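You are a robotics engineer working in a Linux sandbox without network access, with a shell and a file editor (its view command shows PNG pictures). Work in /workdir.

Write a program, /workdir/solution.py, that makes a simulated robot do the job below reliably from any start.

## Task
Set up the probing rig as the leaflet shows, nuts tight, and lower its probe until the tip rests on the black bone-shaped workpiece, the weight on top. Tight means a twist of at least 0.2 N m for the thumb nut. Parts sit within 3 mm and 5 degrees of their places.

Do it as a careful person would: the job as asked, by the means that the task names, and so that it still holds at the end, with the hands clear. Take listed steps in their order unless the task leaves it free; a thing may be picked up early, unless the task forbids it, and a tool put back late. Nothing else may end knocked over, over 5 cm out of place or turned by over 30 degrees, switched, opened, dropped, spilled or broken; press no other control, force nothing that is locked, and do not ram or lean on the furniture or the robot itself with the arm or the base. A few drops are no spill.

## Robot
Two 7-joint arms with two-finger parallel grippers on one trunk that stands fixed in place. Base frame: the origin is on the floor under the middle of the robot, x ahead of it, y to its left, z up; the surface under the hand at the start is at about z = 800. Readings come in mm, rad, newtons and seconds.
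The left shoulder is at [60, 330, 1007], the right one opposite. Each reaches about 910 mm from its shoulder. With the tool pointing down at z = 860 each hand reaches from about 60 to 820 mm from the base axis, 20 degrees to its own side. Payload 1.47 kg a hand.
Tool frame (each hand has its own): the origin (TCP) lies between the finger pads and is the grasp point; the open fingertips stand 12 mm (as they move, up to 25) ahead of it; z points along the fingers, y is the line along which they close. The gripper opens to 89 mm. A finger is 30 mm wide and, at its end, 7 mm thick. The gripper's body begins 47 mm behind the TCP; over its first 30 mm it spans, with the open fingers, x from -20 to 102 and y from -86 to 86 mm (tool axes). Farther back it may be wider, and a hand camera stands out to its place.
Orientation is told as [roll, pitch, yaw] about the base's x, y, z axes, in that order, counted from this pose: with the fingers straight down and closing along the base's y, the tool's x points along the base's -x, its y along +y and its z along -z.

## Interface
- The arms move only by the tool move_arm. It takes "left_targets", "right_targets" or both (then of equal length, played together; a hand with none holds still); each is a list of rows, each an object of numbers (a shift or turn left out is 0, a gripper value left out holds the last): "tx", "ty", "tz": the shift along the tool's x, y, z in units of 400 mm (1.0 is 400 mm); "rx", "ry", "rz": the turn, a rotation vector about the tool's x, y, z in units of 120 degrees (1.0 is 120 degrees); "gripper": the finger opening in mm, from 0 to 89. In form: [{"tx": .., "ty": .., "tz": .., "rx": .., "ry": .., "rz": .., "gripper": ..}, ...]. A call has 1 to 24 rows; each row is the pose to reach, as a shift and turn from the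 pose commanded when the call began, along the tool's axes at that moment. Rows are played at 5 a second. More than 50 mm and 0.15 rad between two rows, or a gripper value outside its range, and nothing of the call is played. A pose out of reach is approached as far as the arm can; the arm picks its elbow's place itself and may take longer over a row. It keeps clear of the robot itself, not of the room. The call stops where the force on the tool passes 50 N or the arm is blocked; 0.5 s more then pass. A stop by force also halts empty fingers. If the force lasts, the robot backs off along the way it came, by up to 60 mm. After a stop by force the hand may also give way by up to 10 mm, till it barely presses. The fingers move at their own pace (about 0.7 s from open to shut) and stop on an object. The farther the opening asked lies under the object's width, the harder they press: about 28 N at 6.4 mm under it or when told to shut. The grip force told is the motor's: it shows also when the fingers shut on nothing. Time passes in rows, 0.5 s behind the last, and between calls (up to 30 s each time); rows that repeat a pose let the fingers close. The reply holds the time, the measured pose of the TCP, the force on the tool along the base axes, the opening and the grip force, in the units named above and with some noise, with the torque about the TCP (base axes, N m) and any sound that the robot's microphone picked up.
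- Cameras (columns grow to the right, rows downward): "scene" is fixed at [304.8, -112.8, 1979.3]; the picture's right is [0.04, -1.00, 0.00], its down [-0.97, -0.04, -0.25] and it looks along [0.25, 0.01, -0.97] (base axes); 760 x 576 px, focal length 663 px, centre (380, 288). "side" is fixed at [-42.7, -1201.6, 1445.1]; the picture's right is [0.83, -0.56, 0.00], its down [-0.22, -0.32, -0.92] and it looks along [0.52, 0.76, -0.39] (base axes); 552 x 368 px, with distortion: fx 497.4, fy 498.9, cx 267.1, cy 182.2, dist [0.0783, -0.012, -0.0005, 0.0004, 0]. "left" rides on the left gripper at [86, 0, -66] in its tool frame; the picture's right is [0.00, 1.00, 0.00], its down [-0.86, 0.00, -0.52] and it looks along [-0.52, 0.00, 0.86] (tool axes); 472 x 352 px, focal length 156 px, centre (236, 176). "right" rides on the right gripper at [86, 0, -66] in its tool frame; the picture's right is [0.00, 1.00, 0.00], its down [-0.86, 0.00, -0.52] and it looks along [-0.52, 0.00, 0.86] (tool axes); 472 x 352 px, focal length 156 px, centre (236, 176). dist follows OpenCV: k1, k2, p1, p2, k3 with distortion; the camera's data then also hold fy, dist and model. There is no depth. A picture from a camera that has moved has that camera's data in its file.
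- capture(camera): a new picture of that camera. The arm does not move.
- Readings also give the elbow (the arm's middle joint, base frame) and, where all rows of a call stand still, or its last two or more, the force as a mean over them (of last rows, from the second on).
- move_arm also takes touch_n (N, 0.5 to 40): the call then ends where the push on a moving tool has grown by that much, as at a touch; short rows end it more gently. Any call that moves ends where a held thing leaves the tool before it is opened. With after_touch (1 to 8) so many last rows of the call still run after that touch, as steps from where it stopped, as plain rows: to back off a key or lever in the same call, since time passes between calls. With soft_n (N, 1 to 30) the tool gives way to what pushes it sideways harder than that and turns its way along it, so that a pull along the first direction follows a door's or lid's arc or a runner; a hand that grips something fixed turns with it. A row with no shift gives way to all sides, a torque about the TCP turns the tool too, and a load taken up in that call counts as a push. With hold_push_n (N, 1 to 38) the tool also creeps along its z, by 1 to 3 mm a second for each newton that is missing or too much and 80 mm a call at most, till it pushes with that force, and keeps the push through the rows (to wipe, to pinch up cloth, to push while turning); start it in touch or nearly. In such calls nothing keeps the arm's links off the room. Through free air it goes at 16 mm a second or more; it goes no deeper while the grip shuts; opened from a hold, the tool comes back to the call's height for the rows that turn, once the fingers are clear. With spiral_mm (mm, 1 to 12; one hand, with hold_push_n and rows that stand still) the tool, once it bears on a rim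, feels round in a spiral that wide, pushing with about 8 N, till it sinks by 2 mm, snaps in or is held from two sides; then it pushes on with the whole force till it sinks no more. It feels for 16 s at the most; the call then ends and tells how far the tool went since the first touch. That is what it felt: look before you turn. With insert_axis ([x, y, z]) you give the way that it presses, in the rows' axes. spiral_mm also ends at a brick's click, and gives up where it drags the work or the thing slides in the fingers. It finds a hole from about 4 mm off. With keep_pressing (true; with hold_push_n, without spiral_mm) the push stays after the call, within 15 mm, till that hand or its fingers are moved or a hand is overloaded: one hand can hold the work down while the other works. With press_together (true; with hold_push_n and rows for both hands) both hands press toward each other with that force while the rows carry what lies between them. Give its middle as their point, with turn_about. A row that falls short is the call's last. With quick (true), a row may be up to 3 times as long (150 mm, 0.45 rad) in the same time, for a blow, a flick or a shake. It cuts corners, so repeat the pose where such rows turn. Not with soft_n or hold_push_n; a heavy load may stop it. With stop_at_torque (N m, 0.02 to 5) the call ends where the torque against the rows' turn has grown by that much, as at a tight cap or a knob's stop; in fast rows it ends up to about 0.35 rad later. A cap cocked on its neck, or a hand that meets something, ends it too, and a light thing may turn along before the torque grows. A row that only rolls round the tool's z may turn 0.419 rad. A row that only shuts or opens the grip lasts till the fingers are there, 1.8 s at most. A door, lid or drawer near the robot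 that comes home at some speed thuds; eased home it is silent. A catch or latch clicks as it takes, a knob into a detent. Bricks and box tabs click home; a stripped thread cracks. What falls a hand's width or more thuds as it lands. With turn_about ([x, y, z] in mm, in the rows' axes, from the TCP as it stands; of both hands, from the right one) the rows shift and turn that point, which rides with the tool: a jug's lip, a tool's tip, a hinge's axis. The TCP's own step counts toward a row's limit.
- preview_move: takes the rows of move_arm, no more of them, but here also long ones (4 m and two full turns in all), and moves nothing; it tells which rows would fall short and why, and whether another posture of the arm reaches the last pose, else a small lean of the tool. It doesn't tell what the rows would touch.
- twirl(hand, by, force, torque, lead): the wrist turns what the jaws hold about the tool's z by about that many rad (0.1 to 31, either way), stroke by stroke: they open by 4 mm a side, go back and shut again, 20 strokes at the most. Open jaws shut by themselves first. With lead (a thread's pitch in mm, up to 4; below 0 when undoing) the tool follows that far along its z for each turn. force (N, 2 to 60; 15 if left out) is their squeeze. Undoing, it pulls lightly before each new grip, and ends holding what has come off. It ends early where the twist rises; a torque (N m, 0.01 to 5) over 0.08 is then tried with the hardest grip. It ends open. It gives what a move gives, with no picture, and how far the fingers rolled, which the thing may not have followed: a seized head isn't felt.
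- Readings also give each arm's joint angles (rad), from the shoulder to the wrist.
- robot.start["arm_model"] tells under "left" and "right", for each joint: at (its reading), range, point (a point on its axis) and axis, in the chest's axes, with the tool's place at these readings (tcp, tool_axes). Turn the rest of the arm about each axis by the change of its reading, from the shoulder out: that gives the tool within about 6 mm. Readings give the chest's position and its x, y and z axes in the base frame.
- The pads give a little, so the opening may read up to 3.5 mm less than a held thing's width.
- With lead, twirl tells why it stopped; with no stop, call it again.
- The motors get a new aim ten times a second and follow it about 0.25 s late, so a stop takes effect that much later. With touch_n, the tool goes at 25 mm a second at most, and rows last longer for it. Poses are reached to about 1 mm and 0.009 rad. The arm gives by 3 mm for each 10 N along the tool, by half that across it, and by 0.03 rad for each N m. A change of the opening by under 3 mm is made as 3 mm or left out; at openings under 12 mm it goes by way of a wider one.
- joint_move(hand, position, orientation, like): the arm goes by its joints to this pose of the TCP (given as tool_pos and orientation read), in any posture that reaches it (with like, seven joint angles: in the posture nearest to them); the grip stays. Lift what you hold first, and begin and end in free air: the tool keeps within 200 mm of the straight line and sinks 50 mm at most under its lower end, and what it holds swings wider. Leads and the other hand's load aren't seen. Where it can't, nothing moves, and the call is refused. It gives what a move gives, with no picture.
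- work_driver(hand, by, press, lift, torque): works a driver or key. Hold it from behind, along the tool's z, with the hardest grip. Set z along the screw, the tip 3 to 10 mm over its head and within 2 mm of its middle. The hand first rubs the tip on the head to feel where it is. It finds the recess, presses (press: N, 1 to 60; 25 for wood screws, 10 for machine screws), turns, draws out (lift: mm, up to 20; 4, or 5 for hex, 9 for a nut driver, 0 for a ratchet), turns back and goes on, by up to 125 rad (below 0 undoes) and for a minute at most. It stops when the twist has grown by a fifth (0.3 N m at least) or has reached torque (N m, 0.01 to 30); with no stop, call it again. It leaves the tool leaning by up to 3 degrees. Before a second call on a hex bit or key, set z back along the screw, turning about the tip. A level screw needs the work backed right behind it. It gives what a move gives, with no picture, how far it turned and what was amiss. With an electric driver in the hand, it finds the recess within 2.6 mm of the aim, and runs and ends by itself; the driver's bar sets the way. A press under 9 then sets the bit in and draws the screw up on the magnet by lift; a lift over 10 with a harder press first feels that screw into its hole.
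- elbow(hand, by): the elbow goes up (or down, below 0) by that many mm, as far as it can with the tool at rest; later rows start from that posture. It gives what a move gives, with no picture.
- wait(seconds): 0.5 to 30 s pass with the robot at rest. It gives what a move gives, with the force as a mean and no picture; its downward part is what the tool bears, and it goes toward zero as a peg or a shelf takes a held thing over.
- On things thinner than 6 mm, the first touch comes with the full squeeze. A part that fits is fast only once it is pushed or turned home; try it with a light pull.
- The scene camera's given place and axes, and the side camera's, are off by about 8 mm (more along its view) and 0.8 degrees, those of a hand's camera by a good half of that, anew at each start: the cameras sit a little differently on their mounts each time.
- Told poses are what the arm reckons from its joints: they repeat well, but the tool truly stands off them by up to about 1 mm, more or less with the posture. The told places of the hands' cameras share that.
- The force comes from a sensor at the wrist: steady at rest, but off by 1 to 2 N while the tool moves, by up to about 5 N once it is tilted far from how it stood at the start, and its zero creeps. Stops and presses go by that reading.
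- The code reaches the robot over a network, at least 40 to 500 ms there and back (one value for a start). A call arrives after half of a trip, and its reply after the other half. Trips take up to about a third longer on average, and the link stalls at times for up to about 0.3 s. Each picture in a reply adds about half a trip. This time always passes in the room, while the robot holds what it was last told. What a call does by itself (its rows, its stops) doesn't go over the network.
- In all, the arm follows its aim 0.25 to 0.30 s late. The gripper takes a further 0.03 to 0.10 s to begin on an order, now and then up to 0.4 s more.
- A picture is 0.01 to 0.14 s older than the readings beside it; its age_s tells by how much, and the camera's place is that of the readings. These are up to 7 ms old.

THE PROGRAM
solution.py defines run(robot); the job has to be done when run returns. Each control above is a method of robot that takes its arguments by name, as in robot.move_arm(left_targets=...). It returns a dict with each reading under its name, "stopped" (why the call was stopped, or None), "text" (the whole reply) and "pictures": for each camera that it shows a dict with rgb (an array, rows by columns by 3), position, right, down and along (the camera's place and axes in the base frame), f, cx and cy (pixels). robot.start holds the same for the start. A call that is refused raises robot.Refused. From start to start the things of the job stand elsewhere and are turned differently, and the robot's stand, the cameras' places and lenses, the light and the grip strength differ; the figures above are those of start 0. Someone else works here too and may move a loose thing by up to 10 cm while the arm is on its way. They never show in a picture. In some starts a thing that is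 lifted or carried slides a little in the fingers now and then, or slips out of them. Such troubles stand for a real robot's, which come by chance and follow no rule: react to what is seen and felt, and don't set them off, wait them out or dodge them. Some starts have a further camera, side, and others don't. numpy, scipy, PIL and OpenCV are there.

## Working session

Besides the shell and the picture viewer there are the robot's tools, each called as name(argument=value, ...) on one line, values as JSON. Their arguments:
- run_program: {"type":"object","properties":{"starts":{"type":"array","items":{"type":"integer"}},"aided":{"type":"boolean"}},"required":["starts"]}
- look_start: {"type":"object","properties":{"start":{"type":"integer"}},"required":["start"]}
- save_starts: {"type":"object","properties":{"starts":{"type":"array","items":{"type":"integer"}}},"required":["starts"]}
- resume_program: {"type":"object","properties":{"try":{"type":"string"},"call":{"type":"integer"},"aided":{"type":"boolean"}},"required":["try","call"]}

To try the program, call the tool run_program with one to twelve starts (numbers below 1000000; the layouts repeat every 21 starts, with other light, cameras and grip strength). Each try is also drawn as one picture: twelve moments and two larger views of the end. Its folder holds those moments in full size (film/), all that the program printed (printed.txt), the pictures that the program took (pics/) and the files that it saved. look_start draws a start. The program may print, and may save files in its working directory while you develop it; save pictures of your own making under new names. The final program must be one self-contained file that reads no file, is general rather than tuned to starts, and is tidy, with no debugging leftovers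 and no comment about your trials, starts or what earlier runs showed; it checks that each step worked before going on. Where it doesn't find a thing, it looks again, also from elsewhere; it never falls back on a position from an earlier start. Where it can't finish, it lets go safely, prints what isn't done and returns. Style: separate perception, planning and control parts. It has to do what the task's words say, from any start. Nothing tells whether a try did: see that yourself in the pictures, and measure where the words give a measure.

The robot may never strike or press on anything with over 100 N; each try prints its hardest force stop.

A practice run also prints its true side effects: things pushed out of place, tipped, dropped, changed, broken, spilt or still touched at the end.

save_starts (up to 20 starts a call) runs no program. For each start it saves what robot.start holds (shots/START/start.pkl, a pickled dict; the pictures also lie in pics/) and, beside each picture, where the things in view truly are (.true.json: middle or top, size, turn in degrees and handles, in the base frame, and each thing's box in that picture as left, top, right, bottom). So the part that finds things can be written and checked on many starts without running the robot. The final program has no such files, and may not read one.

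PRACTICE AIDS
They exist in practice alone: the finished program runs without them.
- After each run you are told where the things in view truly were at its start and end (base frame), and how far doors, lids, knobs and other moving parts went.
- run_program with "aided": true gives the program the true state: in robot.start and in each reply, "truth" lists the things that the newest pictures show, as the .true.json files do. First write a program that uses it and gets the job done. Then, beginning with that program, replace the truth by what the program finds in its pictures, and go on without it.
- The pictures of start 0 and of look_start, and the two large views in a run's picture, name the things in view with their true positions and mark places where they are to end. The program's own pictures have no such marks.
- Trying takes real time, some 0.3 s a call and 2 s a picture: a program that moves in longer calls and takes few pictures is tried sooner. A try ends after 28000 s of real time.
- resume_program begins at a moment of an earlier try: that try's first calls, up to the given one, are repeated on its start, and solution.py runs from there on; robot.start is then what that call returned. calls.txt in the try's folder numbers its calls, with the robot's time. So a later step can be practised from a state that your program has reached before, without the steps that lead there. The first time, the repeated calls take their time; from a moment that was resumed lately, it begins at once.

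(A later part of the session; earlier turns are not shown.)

```bash
cd /workdir && cat src/d_planning.py src/e_control.py src/f_job.py build.py dev/epi_rec.py
```

```text
# ======================================================================================================================
# Planning
# ======================================================================================================================


class Arm:
    """The kinematics of one arm, worked out for many postures at once."""

    def __init__(self, start, hand):
        model = start["arm_model"][hand]
        chest = pose(start["chest position"], rotation_from_axes(start["chest axes"]))
        self.zero = np.array(model["at"])
        self.low, self.high = np.transpose(model["range"]) + [[0.06], [-0.06]]
        self.low[3] = 0.55
        self.points, self.axes = apply(chest, model["point"]), unit(np.array(model["axis"]) @ chest[:3, :3].T)
        self.tool = chest @ pose(model["tcp"], rotation_from_axes(model["tool_axes"]))
        self.shoulder = self.points[0]
        self.crosses = np.cross(np.eye(3), self.axes[:, None])

    def forward(self, joints):
        """The tool's poses, and a point on each joint's axis with that axis."""
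        change = (joints - self.zero)[..., None, None]
        spins = np.eye(3) + np.sin(change) * self.crosses + (1 - np.cos(change)) * (self.crosses @ self.crosses)
        rotation, shift, points, axes = np.tile(np.eye(3), (len(joints), 1, 1)), 0.0, [], []
        for k in range(7):
            points.append(rotation @ self.points[k] + shift)
            axes.append(rotation @ self.axes[k])
            rotation = rotation @ spins[:, k]
            shift = points[k] - rotation @ self.points[k]
        return pose(shift, rotation) @ self.tool, np.stack(points, 1), np.stack(axes, 1)

    def solve(self, tools, near=None):
        """Postures for the tool poses, and how awkward each is (infinite where there is none)."""
        joints = self._guess(tools) if near is None else np.tile(near, (len(tools), 1)) if near.ndim == 1 else near
        steps = 24 if near is None else 12
        for step in range(steps + 1):
            reached, points, axes = self.forward(joints)
            error = np.c_[(tools[:, :3, 3] - reached[:, :3, 3]) / 300,
                          np.cross(reached[:, :3, :3], tools[:, :3, :3], axis=1).sum(2) / 2]
            if step == steps:
                break
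            effect = np.concatenate([np.cross(axes, reached[:, None, :3, 3] - points) / 300, axes], 2)
            effect[:, 2] *= 0.5
            pull = -joints * [0, 0, 1.0, 0, 0.05, 0, 0] * (near is None and step < steps - 8)
            wanted = error - np.einsum("nji,nj->ni", effect, pull)
            damping = np.eye(6) * (2e-4 + 0.02 * np.sum(error ** 2, 1))[:, None, None]
            change = pull + (effect @ np.linalg.solve(np.swapaxes(effect, 1, 2) @ effect + damping, wanted[..., None]))[..., 0]
            change[:, 2] *= 0.5
            joints = joints + change * np.minimum(1.0, 0.5 / (np.abs(change).max(1, keepdims=True) + 1e-9))
            if near is None:
                joints[:, 6] = (joints[:, 6] + np.pi) % (2 * np.pi) - np.pi
            joints[:, :6] = np.clip(joints[:, :6], self.low[:6], self.high[:6])
        size = np.abs(joints)
        awkward = (5.0 * np.maximum(1.05 - joints[:, 3], 0.0) + 5.0 * np.maximum(joints[:, 3] - 2.75, 0.0)
                   + 0.12 * size[:, 6] + 3.0 * np.maximum(size[:, 6] - 2.5, 0.0) + 0.5 * size[:, 2]
                   + 0.4 * size[:, 4] * np.exp(-joints[:, 5] ** 2) + 3.0 * np.maximum(size[:, 4] - 2.2, 0.0))
        aligned = np.sum(reached[:, :3, :3] * tools[:, :3, :3], (1, 2)) > 2.9
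        exact = aligned & (np.linalg.norm(error, axis=1) < 3e-3) & (size[:, 6] < self.high[6])
        return joints, np.where(exact, awkward, np.inf)

    def _guess(self, tools):
        outward = tools[:, :3, 3] - 200.0 * tools[:, :3, 2] - self.shoulder
        joints = np.tile([0.0, 0.2, 0.0, 1.8, 0.0, 1.0, 0.0], (len(tools), 1))
        joints[:, 0] = np.sign(self.axes[0, 2]) * np.arctan2(outward[:, 1], outward[:, 0])
        reached = self.forward(joints)[0]
        rest = np.swapaxes(swing(reached[:, :3, 2], tools[:, :3, 2]) @ reached[:, :3, :3], 1, 2) @ tools[:, :3, :3]
        joints[:, 6] = np.sign(self.axes[6] @ self.tool[:3, 2]) * heading(rest)
        return joints

    def forearm(self, joints):
        """Points under the wrist and the forearm."""
        points = self.forward(joints)[1]
        spine = points[:, 5:6] + np.array([0.0, 0.15, 0.3, 0.5])[:, None] * (points[:, 3:4] - points[:, 5:6])
        rim = np.vstack([at_height(circle(60.0, count=8), -45.0), [[0.0, 0.0, -70.0]]])
        return (spine[:, :, None] + rim).reshape(len(joints), -1, 3)


@functools.cache
def hand_skin(opening):
    """Points on the fingers and on the rest of the hand, in the tool's frame."""
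    return np.float32(box_skin(finger_boxes(opening), 6.5)), np.float32(box_skin(housing_boxes(opening), 13.0))


def crowding(terrain, tools, opening):
    """A cost for how near the hand comes to things at each pose; infinite where it would touch."""
    fingers, housing = hand_skin(round(opening))
    cost, left = np.full(len(tools), np.inf), np.arange(len(tools))
    tools = np.float32(tools)
    left = left[terrain.headroom(apply(tools, np.vstack([fingers[::9], housing[::9]])), 1.5) > 0.0]
    for price, finger_margin, housing_margin, housing_room in ((3.0, 1.5, 6.0, 4.0), (1.0, 3.0, 9.0, 7.0),
                                                               (0.3, 4.5, 13.5, 11.0), (0.0, 6.0, 19.5, 16.0)):
        left = left[terrain.headroom(apply(tools[left], fingers), finger_margin) > 1.2]
        left = left[terrain.headroom(apply(tools[left], housing), housing_margin) > housing_room]
        cost[left] = price
    return cost


def travel_room(terrain, tools, opening, load=()):
    """How far the hand and its load stay above the things round them."""
    points = np.vstack([*(skin[::2] for skin in hand_skin(round(opening))), np.reshape(load, (-1, 3))])
    return terrain.headroom(apply(tools, points), 19.5)


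def plan_route(arm, terrain, start, goal, opening, load=()):
    """Postures to pass through, the last being the goal, so that straight moves of the joints stay clear."""
    def clear(route):
        path = np.vstack([np.linspace(a, b, int(np.abs(b - a).max() / 0.02) + 2)
                          for a, b in itertools.pairwise([start] + route)])
        tools = arm.forward(path)[0]
        room = np.minimum(travel_room(terrain, tools, opening, load), terrain.headroom(arm.forearm(path), 19.5))
        from_ends = np.minimum(*(np.linalg.norm(tools[:, :3, 3] - tools[k, :3, 3], axis=1) for k in (0, -1)))
        return np.all(room > np.minimum(min(room[0], room[-1], 12.0) - 4.0 + 0.2 * from_ends, 35.0))

    def lifted(joints, height):
        tool = arm.forward(joints[None])[0]
        inward = unit((arm.shoulder - tool[0, :3, 3]) * [1, 1, 0])
        postures, costs = arm.solve(shifted(tool, height * UP + np.outer([0.0, 0.4, 0.8, 1.3], height * inward)), joints)
        return [postures[np.argmax(costs < 3.0)]] if np.any(costs < 3.0) else []

    if clear([goal]):
        return [goal]
    for height in (50.0, 100.0, 170.0):
        leave, arrive = lifted(start, height), lifted(goal, height)
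        for route in (leave + [goal], arrive + [goal], leave + arrive + [goal]):
            if clear(route):
                return route
    for height in (50.0, 100.0, 170.0):
        leave, arrive = lifted(start, height), lifted(goal, height)
        folded = [np.r_[joints[0], -0.4, 0.0, 1.75, joints[4:]] for joints in (start, goal)]
        for route in (leave + folded + arrive + [goal], folded + [goal]):
            if clear(route):
                return route
    return None


def plan_view(arm, terrain, target, facing, distance, lean=0.0, opening=89.0):
    """A tool pose and posture from which the hand's camera sees the target well, or None."""
    options = lattice(np.radians([0, -20, 20, -45, 45, -75, 75, -110, 110]), np.radians([0, 12, 24, 36, -10]),
                      [0.0, 30.0, 60.0, 100.0, 150.0])
    rotations = tool_rotation(facing + options[:, 0], lean + options[:, 1])
    offsets = CAMERA_PLACE + np.outer(distance + options[:, 2], [-0.34, 0.0, 0.94])
    tools = pose(target - np.einsum("nij,nj->ni", rotations, offsets), rotations)
    free = np.flatnonzero(travel_room(terrain, tools, opening) > 15.0)
    if not len(free):
        return None
    joints, costs = arm.solve(tools[free])
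    costs = 0.5 * costs + np.abs(options[free]) @ [1.0, 1.5, 0.015]
    costs[terrain.headroom(arm.forearm(joints), 19.5) < 20.0] = np.inf
    best = np.argmin(costs)
    return (tools[free[best]], joints[best]) if np.isfinite(costs[best]) else None


# ======================================================================================================================
# Control
# ======================================================================================================================


class Setback(Exception):
    """A step did not work out; the job looks again and makes a new try."""


class Hand:
    """One arm with its gripper and camera."""

    def __init__(self, robot, name):
        self.robot, self.name, self.reply = robot, name, robot.start
        self.arm = Arm(robot.start, name)
        self.aim = self.tool
        self.mount = inverse(self.tool) @ told_camera(robot.start["pictures"][name])
        self.seat = np.eye(4)
        self.rest = pose([300.0, np.sign(self.arm.shoulder[1]) * 480.0, 1080.0], tool_rotation(0.0))

    def read(self, quantity):
        return np.array(self.reply[f"{self.name}_{quantity}"], float)

    @property
    def tool(self):
        return pose(self.read("tool_pos"), rotation_from_reading(self.read("orientation")))

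    @property
    def joints(self):
        return self.read("joint angles")

    @property
    def opening(self):
        return float(self.read("width"))

    def call(self, control, aim, **arguments):
        """Makes a call and keeps track of the commanded pose; tells why the call stopped early, if it did."""
        try:
            self.reply = getattr(self.robot, control)(**arguments)
        except self.robot.Refused as refusal:
            raise Setback(f"{control} was refused: {refusal}") from refusal
        stopped = self.reply["stopped"]
        distance, angle = gap(aim, self.tool)
        self.aim = self.tool if stopped or distance > 2.5 or angle > 0.025 else aim
        return stopped

    def play(self, poses, openings=None, **options):
        rows = []
        for k, step in enumerate(inverse(self.aim) @ np.array(poses)):
            values = np.r_[step[:3, 3] / 400.0, turn_vector(step[:3, :3]) / np.radians(120.0)]
            rows.append(dict(zip(("tx", "ty", "tz", "rx", "ry", "rz"), values.tolist())))
            if openings is not None:
                rows[-1]["gripper"] = float(openings[k])
        return self.call("move_arm", poses[-1], **{f"{self.name}_targets": rows}, **options)

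    def line(self, target, step=25.0, **options):
        """Moves straight to a pose, in rows of about `step` mm."""
        distance, angle = gap(self.aim, target)
        count = int(np.clip(np.ceil(max(distance / step, angle / 0.1)), 1, 24))
        return self.play(between(self.aim, target, np.arange(1, count + 1) / count), **options)

    def grip(self, opening):
        self.play([self.aim] * 2, [opening] * 2)

    def wait(self, seconds=0.5):
        self.call("wait", self.aim, seconds=seconds)

    def travel(self, terrain, tool, joints, load=()):
        """Goes through free air to a pose in the given posture."""
        route = plan_route(self.arm, terrain, self.joints, joints, self.opening, load)
        if route is None:
            raise Setback("there is no clear way for the arm")
        for posture, target in zip(route, [*self.arm.forward(np.array(route))[0][:-1], tool]):
            stopped = self.call("joint_move", target, hand=self.name, position=target[:3, 3].tolist(),
                                orientation=reading_from_rotation(target[:3, :3]).tolist(), like=posture.tolist())
            if stopped:
                raise Setback(f"the arm stopped on its way: {stopped}")

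    def park(self, terrain):
        if gap(self.tool, self.rest)[0] > 20.0:
            self.travel(terrain, self.rest, self.arm.solve(self.rest[None])[0][0])

    def look(self):
        self.wait()
        picture = self.robot.capture(camera=self.name)["pictures"][self.name]
        return View(picture, self.seat, told_camera(picture) @ inverse(self.mount), self.opening)

    def look_at(self, terrain, target, facing, distance, lean=0.0):
        """Takes the camera to where it sees the target and gives that view, or None where it cannot."""
        vantage = plan_view(self.arm, terrain, target, facing, distance, lean, self.opening)
        if vantage is None:
            return None
        self.travel(terrain, *vantage)
        return self.look()

    def outward(self, point):
        """The direction from the shoulder to a point."""
        return np.arctan2(*(point - self.arm.shoulder)[1::-1])


# ======================================================================================================================
# The job
# ======================================================================================================================


class World:
    """What is known of the bench, the base and the parts."""

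    def __init__(self):
        self.bench = self.base = None
        self.loose, self.placed = [], []
        self.surveyed = False

    @property
    def table(self):
        return self.base[2, 3] - BASE_THICKNESS

    def plates(self):
        return [Part(BOARD, self.bench), Part(PLATE, self.bench), Part(BASE, raised(self.base, -BASE_THICKNESS)),
                *(Part(TRAY, tray) for tray in self.trays)]

    def posts(self):
        return ([Part(shape, tray @ pose([*place, TRAY_HEIGHT])) for tray, holders in zip(self.trays, TRAY_HOLDERS)
                 for shape, place in holders] + [Part(STUD, self.base @ pose([*place, 0.0])) for place in STUD_PLACES])

    def ground(self):
        return Terrain(self.table, [piece for plate in self.plates() for piece in plate.pieces()]
                       + [apply(self.bench, piece) for piece in BENCH_CLUTTER])


class Job:
    def __init__(self, robot):
        self.robot, self.world = robot, World()
        self.hands = [Hand(robot, "left"), Hand(robot, "right")]
        self.views = []

    def take_bearings(self):
        world = self.world
        for hand in self.hands:
            hand.park(Terrain(TABLE_LEVEL + 170.0, []))
        scene = View(self.robot.capture(camera="scene")["pictures"]["scene"])
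        places = lattice(np.arange(450.0, 850.0, 6.0), np.arange(-250.0, 250.0, 6.0), [TABLE_LEVEL])
        world.bench = find_in_scene(BENCH, scene, places, np.radians(np.arange(-9.0, 9.1, 1.5)))[0]
        places = lattice(np.arange(-280.0, 60.0, 6.0), np.arange(-200.0, 200.0, 6.0), [BASE_THICKNESS])
        world.base = find_in_scene(BASE, scene, apply(world.bench, places), np.radians(np.arange(0.0, 180.0, 3.0)))[0]
        world.base[2, 3] = TABLE_LEVEL + BASE_THICKNESS
        world.bench[2, 3] = TABLE_LEVEL
        for hand in self.hands:
            terrain = world.terrain()
            centre = world.base[:3, 3]
            for facing, distance, lean in ((0, 260, 0.3), (-2.2, 190, 0.0), (-1.2, 190, 0.5), (0.0, 190, 0.0),
                                           (1.2, 190, 0.5), (2.2, 190, 0.0)):
                hand.look_at(terrain, centre, hand.outward(centre) + facing, distance, lean)
            side = np.sign(hand.arm.shoulder[1])
            for k, (x, y) in enumerate([(-110, 190), (-10, 190), (85, 190), (85, 330), (-10, 330), (-110, 330),
                                        (-110, 470), (-10, 470), (85, 470)]):
                target = apply(world.bench, [x, side * y, 10.0])
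                hand.look_at(terrain, target, hand.outward(target) + (1.0 if k % 2 else -1.0), 180.0, 0.1)
            hand.park(terrain)


def run(robot):
    Job(robot).take_bearings()
import glob,sys
src=''.join(open(f).read() for f in sorted(glob.glob('/workdir/src/*.py'))).rstrip()+'\n'
open('/workdir/dev/rig.py','w').write(src)
if len(sys.argv)>1:
    if sys.argv[1]!='final': src+='\n\n'+open(sys.argv[1]).read()
    open('/workdir/solution.py','w').write(src)
_real_run = run
def run(robot):
    import pickle,time,traceback
    log=open('log.txt','w'); shots=[]
    class Rec:
        Refused=robot.Refused; start=robot.start; last=robot.start
        def __getattr__(s,name):
            def f(**k):
                t=time.time(); r=getattr(robot,name)(**k)
                if name=='capture':
                    h=k['camera']; p=dict(r['pictures'][h]); p.update(hand=h,truth=r.get('truth'))
                    if h!='scene': p.update(T=pose(s.last[h+'_tool_pos'],rotation_from_reading(s.last[h+'_orientation'])),width=s.last[h+'_width'],q=s.last[h+'_joint angles'])
                    shots.append(p)
                else:
                    Rec.last=r
                    if name=='joint_move': h=k['hand']; print(r['t'],h,np.round(k['position']),np.round(k['like'],2),np.round(np.subtract(r[h+'_joint angles'],k['like']),2),r['stopped'],file=log,flush=True)
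                return r
            return f
    try: _real_run(Rec())
    except Exception: traceback.print_exc()
    pickle.dump(shots,open('shots.pkl','wb')); pickle.dump({k:v for k,v in robot.start.items()},open('start.pkl','wb'))
```

```bash
cd /workdir && cat dev/data.py dev/t5.py dev/vw.py summ.py
```

```text
from rig import *
import rig,pickle,os,glob,time
np.set_printoptions(precision=2,suppress=True,linewidth=200)
RUNS=sorted(os.path.basename(d) for d in glob.glob('/workdir/runs/00[78]_*'))
NAMES={'locating dowel':DOWEL,'bone-shaped workpiece':BONE,'bowed workpiece':BOW,'round workpiece':ROUND,'datum ball':BALL,'bridge column':COLUMN,'probe bridge':BRIDGE,'guide bush':BUSH,'plunger probe':PROBE,'probe weight':WEIGHT}
def get(d):
    S=pickle.load(open(f'/workdir/runs/{d}/shots.pkl','rb')); st=pickle.load(open(f'/workdir/runs/{d}/start.pkl','rb'))
    truth={}
    for p in S:
        for t in p['truth']: 
            if not any(u['name']==t['name'] and np.linalg.norm(np.subtract(u['centre'],t['centre']))<3 for u in truth.values()): truth[len(truth)]=t
    truth=list(truth.values())
    M={h:inverse(pose(st[h+'_tool_pos'],rotation_from_reading(st[h+'_orientation'])))@told_camera(st['pictures'][h]) for h in('left','right')}
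    V=[]
    for p in S[1:]:
        v=View(p,p['T']@M[p['hand']],tool=p['T'],opening=p['width']); v.hand=p['hand']; v.rgb=p['rgb']; V.append(v)
    f=f'/workdir/runs/{d}/cal.pkl'
    if not os.path.exists(f):
        th=[t for t in truth if 'base' in t['name']][0]; B=pose([*th['centre'][:2],818],about('z',np.radians(th['yaw'])))
        sight=[(h,v,find_print(v,B,20,np.radians([0.]))) for h in M for v in [v for v in V if v.hand==h][:6]]
        base,seats=calibrate(sight,B)
        for v in V: v.correct(seats[v.hand])
        scene=View(S[0],told_camera(S[0]))
        bench=find_in_scene(BENCH,scene,lattice(np.arange(450.0, 850.0, 6.0), np.arange(-250.0, 250.0, 6.0), [800.]), np.radians(np.arange(-9.0, 9.1, 1.5)))[0]; bench[2,3]=800
        t=time.time(); trays=[find_plate(TRAY,V,bench@pose([*p,0]),70,.15) for p in TRAY_PLACES]; bench=find_plate(BOARD,V,bench,45,.05)
        g=fit(BOARD,bench,V,np.array([3,3,3,1e-5,1e-5,.02]))
        print(d,time.time()-t,[np.r_[x[:2,3],np.degrees(heading(x))] for x in trays+[bench]],g.pose[:3,3],g.support)
        pickle.dump((base,seats,bench,trays),open(f,'wb'))
    base,seats,bench,trays=pickle.load(open(f,'rb'))
    for v in V: v.correct(seats[v.hand])
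    w=World(); w.base,w.bench,w.trays=base,bench,trays
    return w,V,truth
if __name__=='__main__':
    for d in RUNS: get(d)
def draw(v,items,scale=2):
    im=cv2.resize(np.ascontiguousarray(v.rgb[...,::-1]) if hasattr(v,'rgb') else np.uint8(np.clip(v.image,0,255))[...,::-1],None,fx=scale,fy=scale,interpolation=cv2.INTER_CUBIC)
    for shape,P,*c in items:
        px,dp,n,l,m=outline_in(v,shape,P[None],True)
        for u in px[0][(l[0]>.05)&(dp[0]>20)]:
            if np.abs(u).max()<3000: cv2.circle(im,tuple(np.int32(np.rint(((u+.5)*scale-.5)*4))),2,c[0] if c else (0,255,0),-1,shift=2)
    return im
def zoom(v,items,X,mm=50,out=300):
    uv,z=v.project(np.asarray(X,float)); s=mm*v.focal/z*2/out
    src=np.ascontiguousarray(v.rgb[...,::-1]) if hasattr(v,'rgb') else np.uint8(np.clip(v.image,0,255))[...,::-1]
    im=cv2.warpAffine(src,np.array([[s,0,uv[0]-s*out/2],[0,s,uv[1]-s*out/2]]),(out,out),flags=cv2.INTER_CUBIC|cv2.WARP_INVERSE_MAP)
    for shape,P,*c in items:
        px,dp,n,l,m=outline_in(v,shape,P[None],True)
        for u in px[0][(l[0]>.05)&(dp[0]>20)]:
            q=(u-uv)/s+out/2
            if np.abs(q).max()<3000: cv2.circle(im,tuple(np.int32(np.rint(q))),1,c[0] if c else (0,255,0),-1)
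    return im
def best(V,X,n):
    X=np.array(X,float)
    ok=[v for v in V if v.cells(*v.project(X[None]))[1][0]]
    return sorted(ok,key=lambda v:np.linalg.norm(X-v.eye))[:n]
SH={s.name:s for s in list(NAMES.values())+[NUT]}
def found(d): return [Part(SH[n],P) for n,P in pickle.load(open(f'/workdir/runs/{d}/found.pkl','rb'))]
from data import *
import sys
def rots(shape,kind):
    yaw=lambda n,span=2*np.pi: about('z',np.arange(n)*span/n)
    if not shape.round:
        Y=yaw(60,np.pi) if shape is BRIDGE else yaw(48)
        return Y if kind==0 else np.vstack([Y@about('x',a) for a in(-.6,.6)])
    if kind==0: return np.eye(3)[None]
    if kind==1: return (yaw(12,np.pi) if shape is DOWEL else yaw(18,np.pi) if shape is COLUMN else yaw(60) if shape is PROBE else yaw(24))@about('y',np.pi/2)
    return yaw(16)@about('y',1.0)
ORDER=[(PROBE,1,[0,1]),(BRIDGE,1,[0,1]),(BONE,1,[0]),(BOW,1,[0]),(ROUND,1,[0]),(WEIGHT,1,[0]),(BUSH,1,[0,1,2]),(NUT,2,[0]),(COLUMN,2,[0,1]),(BALL,1,[0,1,2]),(DOWEL,5,[0,1,2])]
for d in [r for r in RUNS if r[-2:] in sys.argv[1:]]:
    w,V,truth=get(d); print('==',d)
    found=[]
    for shape,count,kinds in ORDER:
        t=time.time()
        for v in V: v.hide_behind(w.posts()+found,w.plates()+[Part(BASE_PRINT,w.base)])
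        left=shape in(BONE,BOW,ROUND,BALL,DOWEL)
        xy=apply(w.bench,lattice(np.arange(-200,170,4.),np.arange(60,560,4.)*(1 if left else -1),[0.]))
        terr=w.ground(); xy[:,2]=terr.height(xy,4.5); xy=xy[xy[:,2]<825]
        c=[]; ts=[]
        for k in kinds:
            t1=time.time(); c+=[(p,k) for p in find_parts(shape,V,terr,xy,rots(shape,k),count)]; ts.append(round(time.time()-t1,1))
        c.sort(key=lambda x:-x[0].support); keep=[]
        for p,k in c:
            if not any(overlap(p,q) for q in found+[x[0] for x in keep]): keep.append((p,k))
        out=[]; bad=len(keep)<count; sup=[x[0].support for x in keep]+[0]*6
        for p,k in keep[:count+1]:
            T=[np.array(t_['centre']) for t_ in truth if NAMES.get(t_['name']) is shape]
            c0=apply(p.pose,[0,0,shape.height/2]) if shape.round else p.centre
            e=min([c0-x for x in T],key=np.linalg.norm) if T else c0
            bad|=len(out)<count and len(T)>0 and np.linalg.norm(e)>3.5
            out.append(f"{p.support:.2f} k{k} {e.round(1) if np.linalg.norm(e)<30 else c0.round()} t{np.degrees(tilt(p.pose)):.0f}")
        found+=[x[0] for x in keep[:count]]
        print(shape.name[:5],f'{time.time()-t:.0f}s {sup[count-1]:.2f}/{sup[count]:.2f}',('\n   BAD '+' | '.join(out)+'\n') if bad else '',end='; ',flush=True)
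    pickle.dump([(p.shape.name,p.pose) for p in found],open(f'../runs/{d}/found.pkl','wb')); print()
import sys,pickle,cv2,numpy as np
def load(d): return pickle.load(open(f'/workdir/runs/{d}/shots.pkl','rb'))
def proj(p,X):
    c=(np.asarray(X,float)-p['position'])@np.array([p['right'],p['down'],p['along']]).T
    return np.stack([p['cx']+p['f']*c[...,0]/c[...,2],p['cy']+p['f']*c[...,1]/c[...,2]],-1),c[...,2]
def crop(p,X,mm=60,out=300):
    uv,z=proj(p,X); s=mm*p['f']/z*2/out
    M=np.array([[s,0,uv[0]-s*out/2],[0,s,uv[1]-s*out/2]])
    return cv2.warpAffine(p['rgb'][...,::-1],M,(out,out),flags=cv2.INTER_CUBIC|cv2.WARP_INVERSE_MAP)
def sheet(ims,cols,name):
    ims=list(ims)
    while len(ims)%cols: ims.append(ims[0]*0)
    cv2.imwrite('/workdir/pics/'+name,np.vstack([np.hstack(ims[i:i+cols]) for i in range(0,len(ims),cols)]))
def ortho(p,T,xr,yr,res=.25):
    x,y=np.meshgrid(np.arange(xr[0],xr[1],res),np.arange(yr[1],yr[0],-res))
    X=np.stack([x,y,0*x],-1)@T[:3,:3].T+T[:3,3]; uv,z=proj(p,X); uv=uv.astype(np.float32)
    return cv2.remap(p['rgb'][...,::-1],uv[...,0],uv[...,1],cv2.INTER_CUBIC)
def grid(im,xr,yr,res,step=10):
    im=im.copy()
    for x in np.arange(np.ceil(xr[0]/step)*step,xr[1],step):
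        u=int((x-xr[0])/res); cv2.line(im,(u,0),(u,8),(0,255,0)); 
        if x%(2*step)==0: cv2.putText(im,str(int(x)),(u-10,20),0,.4,(0,255,0))
    for y in np.arange(np.ceil(yr[0]/step)*step,yr[1],step):
        v=int((yr[1]-y)/res); cv2.line(im,(0,v),(8,v),(0,255,0))
        if y%(2*step)==0: cv2.putText(im,str(int(y)),(10,v+4),0,.4,(0,255,0))
    return im
import json,pickle,glob,sys
for s in map(int,sys.argv[1:]):
  T={}
  for f in glob.glob(f'shots/{s}/pics/*.true.json'):
    for t in json.load(open(f))['things']: T[(t['name'],tuple(t['centre']))]=t
  st=pickle.load(open(f'shots/{s}/start.pkl','rb'))
  print('==',s,list(st['pictures']),st['pictures']['scene']['position'],st['pictures']['scene']['f'],st['pictures']['left']['f'],st['pictures']['right']['f'],st['left_tool_pos'],st['right_tool_pos'])
  print('; '.join(f"{t['name'].split()[0][:4]}{t['name'].split()[-1][:3]} {int(t['centre'][0])},{int(t['centre'][1])},{int(t['centre'][2])} y{int(t['yaw'])} t{t['tilt']}" for k,t in sorted(T.items())))
```

View /workdir/start0/pics/000_scene.png

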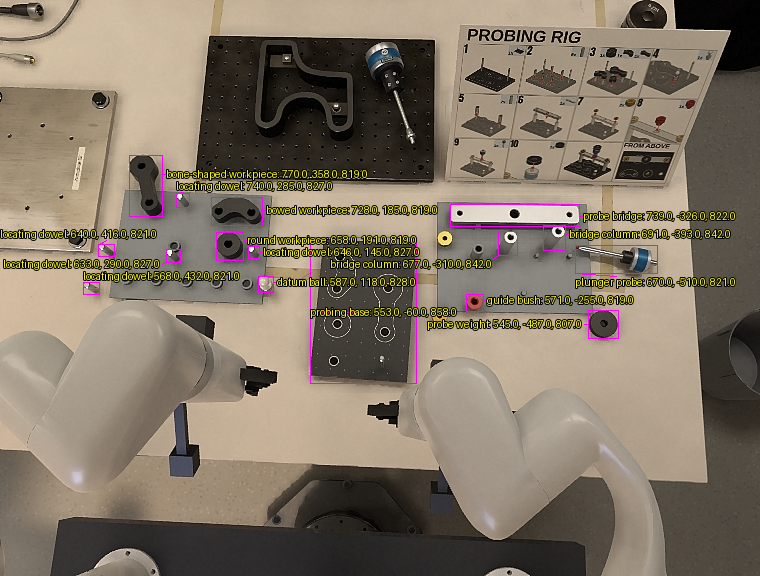

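```bash
cd /workdir && ls pics runs; python3 summ.py 0 1 2 3 4 5 6 7 8 9 10 11 12 13 14 15 16 17 18 19 20 | sed -e 's/\[.*//' | cut -c1-900
```

```text
pics:
a.png
b.png
baseortho.npy
leaf.png
m0.png
m1.png
m2.png
m3.png
m4.png
tab.png

runs:
003_start0
004_start0
005_start21
005_start24
005_start27
006_start21
007_start42
007_start49
008_start64
008_start66
008_start67
008_start68
008_start69
008_start71
008_start73
008_start77
008_start78
008_start79
008_start81
008_start83
== 0 
bonewor 770,358,819 y-160 t6; bowewor 728,185,819 y-90 t0; bridcol 677,-310,842 y-73 t0; bridcol 691,-393,842 y-2 t0; datubal 587,118,828 y52 t0; guidbus 571,-255,819 y51 t0; locadow 568,432,821 y144 t0; locadow 633,290,827 y109 t0; locadow 640,416,821 y18 t0; locadow 646,145,827 y92 t0; locadow 740,285,827 y156 t0; plunpro 670,-510,821 y-10 t90; probbri 739,-326,822 y-88 t0; probwei 545,-487,807 y52 t0; probbas 553,-60,858 y178 t0; rounwor 658,191,819 y75 t0
== 1 
bonewor 668,462,819 y-121 t8; bowewor 628,285,819 y-90 t0; bridcol 403,-319,811 y92 t90; bridcol 588,-366,842 y-37 t0; datubal 485,519,828 y108 t0; guidbus 576,-130,818 y-98 t0; locadow 434,301,806 y90 t90; locadow 473,367,827 y26 t0; locadow 490,475,827 y-90 t0; locadow 521,502,827 y-16 t0; locadow 566,339,827 y-117 t0; plunpro 516,-120,830 y154 t95; probbri 635,-235,822 y-90 t0; probwei 525,-388,811 y47 t10; probbas 560,65,858 y-90 t0; rounwor 561,428,819 y163 t0
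== 2 
bonewor 670,394,819 y-180 t0; bowewor 723,122,819 y142 t13; bridcol 572,-376,842 y-156 t0; bridcol 658,-286,842 y51 t0; datubal 631,320,834 y77 t0; guidbus 569,-286,818 y159 t0; locadow 541,301,821 y-41 t0; locadow 568,245,827 y-73 t0; locadow 682,285,827 y-65 t0; locadow 732,211,827 y-163 t0; locadow 732,277,827 y-46 t0; plunpro 616,-215,827 y-103 t90; probbri 735,-335,822 y-90 t0; probwei 564,-468,813 y-22 t0; probbas 595,-60,858 y-14 t0; rounwor 615,187,819 y-3 t0
== 3 
bonewor 642,465,818 y-168 t9; bowewor 631,216,819 y67 t0; bridcol 545,-219,842 y25 t0; bridcol 714,-131,836 y-25 t0; datubal 717,193,834 y51 t0; guidbus 625,-374,818 y-93 t0; locadow 563,365,827 y-73 t0; locadow 576,317,827 y-88 t0; locadow 645,379,827 y11 t0; locadow 674,318,827 y-72 t0; locadow 707,318,827 y-42 t0; plunpro 609,-216,879 y-90 t1; probbri 685,-285,822 y-90 t0; probwei 498,-410,812 y114 t12; probbas 549,13,858 y7 t0; rounwor 713,368,819 y-92 t0
== 4 
bonewor 650,517,819 y93 t0; bowewor 546,307,819 y91 t0; bridcol 539,-251,817 y-144 t90; bridcol 541,-369,811 y-5 t90; datubal 443,530,828 y8 t0; guidbus 578,-33,813 y101 t0; locadow 433,267,806 y109 t90; locadow 444,368,821 y17 t0; locadow 457,488,827 y34 t0; locadow 540,491,827 y79 t0; locadow 671,318,821 y107 t0; plunpro 533,-173,824 y-35 t78; probbri 635,-185,822 y-90 t0; probwei 464,-303,813 y-114 t0; probbas 483,132,858 y-9 t0; rounwor 544,394,819 y174 t0
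== 5 
bonewor 630,429,819 y-90 t0; bowewor 637,278,819 y110 t0; bridcol 422,-160,811 y-90 t90; bridcol 536,-313,842 y77 t0; datubal 476,561,811 y-176 t93; guidbus 445,-297,813 y-179 t0; locadow 444,452,821 y-81 t0; locadow 458,330,827 y27 t0; locadow 463,298,827 y-1 t0; locadow 515,331,827 y141 t0; locadow 516,207,818 y137 t50; plunpro 549,-259,827 y73 t90; probbri 641,-280,822 y81 t0; probwei 440,-373,810 y58 t9; probbas 536,73,858 y-90 t0; rounwor 567,432,819 y70 t0
== 6 
bonewor 745,353,819 y151 t0; bowewor 728,185,819 y-90 t0; bridcol 513,-394,811 y90 t90; bridcol 638,-356,842 y-128 t0; datubal 516,384,811 y-87 t92; guidbus 684,-184,813 y-73 t59; locadow 534,186,806 y-96 t90; locadow 629,274,827 y46 t0; locadow 641,239,827 y158 t0; locadow 679,217,827 y35 t0; locadow 775,256,821 y-122 t0; plunpro 583,-298,827 y138 t90; probbri 735,-335,822 y-90 t0; probwei 594,-485,811 y10 t10; probbas 660,-35,858 y-90 t0; rounwor 562,135,819 y115 t0
== 7 
bonewor 830,476,817 y60 t7; bowewor 778,285,819 y-90 t0; bridcol 660,-181,842 y91 t0; bridcol 734,-321,842 y-96 t0; datubal 638,183,811 y11 t92; guidbus 697,-221,819 y-89 t0; locadow 598,464,821 y-150 t0; locadow 606,304,827 y37 t0; locadow 664,494,827 y-5 t0; locadow 670,409,827 y143 t0; locadow 734,328,827 y58 t0; plunpro 711,-68,821 y71 t90; probbri 792,-303,822 y-90 t0; probwei 729,-389,811 y105 t9; probbas 624,58,858 y177 t0; rounwor 705,270,819 y-90 t0
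== 8 
bonewor 621,325,819 y-24 t0; bowewor 625,120,819 y-73 t0; bridcol 576,-392,842 y26 t0; bridcol 651,-579,811 y-180 t90; datubal 540,189,834 y27 t0; guidbus 456,-403,818 y-21 t0; locadow 460,284,827 y141 t0; locadow 463,54,806 y163 t90; locadow 503,393,821 y-68 t0; locadow 581,206,827 y-145 t0; locadow 686,250,806 y90 t90; plunpro 467,-335,827 y97 t90; probbri 635,-385,822 y-90 t0; probwei 468,-488,813 y135 t0; probbas 459,-83,858 y-157 t0; rounwor 555,120,819 y-90 t0
== 9 
bonewor 772,456,818 y-92 t12; bowewor 728,285,819 y-90 t0; bridcol 637,-235,842 y-2 t0; bridcol 681,-329,842 y40 t0; datubal 709,518,828 y90 t0; guidbus 630,-352,818 y-133 t0; locadow 616,332,827 y-100 t0; locadow 620,519,821 y16 t0; locadow 643,474,827 y-123 t0; locadow 644,354,827 y-90 t0; locadow 772,275,821 y85 t0; plunpro 647,-117,832 y-139 t100; probbri 731,-258,822 y92 t0; probwei 551,-384,811 y152 t11; probbas 660,65,858 y-90 t0; rounwor 641,229,819 y13 t0
== 10 
bonewor 617,390,819 y-143 t0; bowewor 678,185,819 y-90 t0; bridcol 446,-251,811 y-92 t90; bridcol 493,-486,836 y1 t0; datubal 597,253,834 y8 t0; guidbus 586,-209,818 y29 t0; locadow 484,205,806 y-105 t90; locadow 506,131,827 y155 t0; locadow 508,304,827 y-71 t0; locadow 531,403,827 y3 t0; locadow 724,259,821 y-112 t0; plunpro 598,-318,827 y126 t90; probbri 685,-335,822 y-90 t0; probwei 511,-362,813 y-99 t0; probbas 578,-23,858 y180 t0; rounwor 582,187,819 y158 t0
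== 11 
bonewor 606,378,819 y86 t0; bowewor 587,198,819 y-172 t0; bridcol 586,-253,842 y-84 t0; bridcol 654,-437,836 y94 t0; datubal 637,280,834 y-65 t0; guidbus 524,-318,818 y104 t0; locadow 444,214,821 y156 t0; locadow 459,465,821 y67 t0; locadow 463,334,827 y-56 t0; locadow 540,382,827 y20 t0; locadow 663,187,827 y138 t0; plunpro 419,-298,821 y12 t90; probbri 641,-270,822 y-88 t0; probwei 477,-215,813 y-148 t0; probbas 459,12,858 y-21 t0; rounwor 569,275,819 y177 t0
== 12 
bonewor 643,426,819 y-59 t0; bowewor 628,235,819 y-90 t0; bridcol 535,-191,842 y176 t0; bridcol 580,-170,842 y-94 t0; datubal 512,425,834 y-64 t0; guidbus 490,-309,818 y-87 t0; locadow 481,337,827 y-91 t0; locadow 507,361,827 y-17 t0; locadow 560,203,827 y92 t0; locadow 566,310,827 y43 t0; locadow 571,401,827 y-156 t0; plunpro 588,-553,821 y-80 t90; probbri 634,-285,822 y-87 t0; probwei 518,-367,813 y-132 t0; probbas 501,10,858 y-169 t0; rounwor 442,201,817 y-177 t11
== 13 
bonewor 730,379,819 y-90 t0; bowewor 728,235,819 y-90 t0; bridcol 634,-165,842 y105 t0; bridcol 687,-267,842 y-21 t0; datubal 659,308,834 y98 t0; guidbus 619,-335,818 y149 t0; locadow 542,167,821 y97 t0; locadow 542,321,821 y10 t0; locadow 585,232,827 y-105 t0; locadow 618,252,827 y44 t0; locadow 776,364,821 y-89 t0; plunpro 659,-216,879 y-90 t1; probbri 735,-285,822 y-90 t0; probwei 548,-367,812 y-162 t12; probbas 577,23,858 y2 t0; rounwor 660,417,819 y-128 t0
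== 14 
bonewor 730,429,819 y-90 t0; bowewor 728,285,819 y-90 t0; bridcol 511,-141,811 y91 t90; bridcol 675,-96,842 y-23 t0; datubal 581,197,819 y82 t59; guidbus 556,-275,818 y164 t0; locadow 562,511,821 y158 t0; locadow 596,396,827 y93 t0; locadow 664,512,821 y-95 t0; locadow 670,206,815 y-174 t59; locadow 721,515,821 y118 t0; plunpro 665,-276,827 y40 t90; probbri 735,-235,822 y-90 t0; probwei 655,-363,813 y-108 t0; probbas 660,65,858 y-90 t0; rounwor 642,463,819 y-142 t0
== 15 
bonewor 759,441,819 y-28 t0; bowewor 728,235,819 y-90 t0; bridcol 634,-265,842 y-129 t0; bridcol 689,-260,842 y-93 t0; datubal 642,383,834 y54 t0; guidbus 533,-322,813 y-92 t59; locadow 575,432,827 y144 t0; locadow 590,393,827 y-118 t0; locadow 594,342,827 y52 t0; locadow 636,333,827 y116 t0; locadow 669,180,827 y4 t0; plunpro 654,-199,827 y138 t90; probbri 735,-285,822 y-90 t0; probwei 558,-230,813 y161 t0; probbas 570,17,858 y-169 t0; rounwor 642,270,819 y-97 t0
== 16 
bonewor 756,382,819 y-106 t0; bowewor 728,185,819 y-90 t0; bridcol 541,-299,836 y-8 t0; bridcol 557,-228,842 y45 t0; datubal 570,415,828 y176 t0; guidbus 524,-380,814 y90 t90; locadow 559,244,827 y-136 t0; locadow 616,387,827 y-125 t0; locadow 644,340,827 y33 t0; locadow 661,387,827 y-77 t0; locadow 760,119,821 y-37 t0; plunpro 667,-332,827 y143 t90; probbri 735,-335,822 y-90 t0; probwei 590,-435,813 y-90 t0; probbas 660,-35,858 y-90 t0; rounwor 641,248,819 y126 t0
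== 17 
bonewor 645,465,818 y24 t8; bowewor 668,236,819 y-92 t0; bridcol 580,-160,842 y-167 t0; bridcol 604,-359,842 y-18 t0; datubal 529,460,834 y99 t0; guidbus 494,-383,813 y163 t0; locadow 506,200,827 y-35 t0; locadow 564,166,821 y93 t0; locadow 596,304,827 y99 t0; locadow 665,330,827 y160 t0; locadow 726,303,821 y-91 t0; plunpro 608,-297,827 y-35 t90; probbri 685,-285,822 y-90 t0; probwei 604,-435,811 y-118 t11; probbas 571,6,858 y-83 t0; rounwor 489,278,818 y58 t13
== 18 
bonewor 630,329,819 y-90 t0; bowewor 628,185,819 y-90 t0; bridcol 497,-295,842 y145 t0; bridcol 586,-379,842 y-106 t0; datubal 547,390,834 y61 t0; guidbus 623,-165,814 y-174 t90; locadow 464,364,827 y104 t0; locadow 470,240,827 y129 t0; locadow 493,346,827 y176 t0; locadow 553,253,827 y27 t0; locadow 604,419,821 y164 t0; plunpro 491,-222,827 y-146 t90; probbri 631,-333,822 y-92 t0; probwei 525,-478,812 y132 t12; probbas 535,-26,858 y-92 t0; rounwor 541,325,819 y25 t0
== 19 
bonewor 655,511,818 y153 t9; bowewor 696,305,819 y109 t0; bridcol 603,-178,842 y101 t0; bridcol 656,-248,842 y-178 t0; datubal 526,517,828 y-59 t0; guidbus 527,-196,818 y-6 t0; locadow 512,393,827 y-19 t0; locadow 540,384,827 y47 t0; locadow 634,378,827 y95 t0; locadow 641,406,827 y-173 t0; locadow 697,413,827 y-149 t0; plunpro 584,-295,827 y-174 t90; probbri 699,-258,822 y-89 t0; probwei 580,-368,813 y118 t0; probbas 512,68,858 y100 t0; rounwor 599,307,819 y95 t0
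== 20 
bonewor 730,379,819 y-90 t0; bowewor 738,224,819 y103 t0; bridcol 611,-414,842 y127 t0; bridcol 698,-308,842 y142 t0; datubal 549,281,828 y-65 t0; guidbus 647,-277,818 y-69 t0; locadow 541,187,821 y77 t0; locadow 564,325,827 y156 t0; locadow 617,477,806 y-1 t90; locadow 632,189,827 y-174 t0; locadow 681,308,827 y-156 t0; plunpro 659,-216,879 y-90 t1; probbri 769,-373,815 y88 t35; probwei 545,-379,811 y-180 t10; probbas 670,26,858 y-87 t0; rounwor 657,401,819 y157 t0
```

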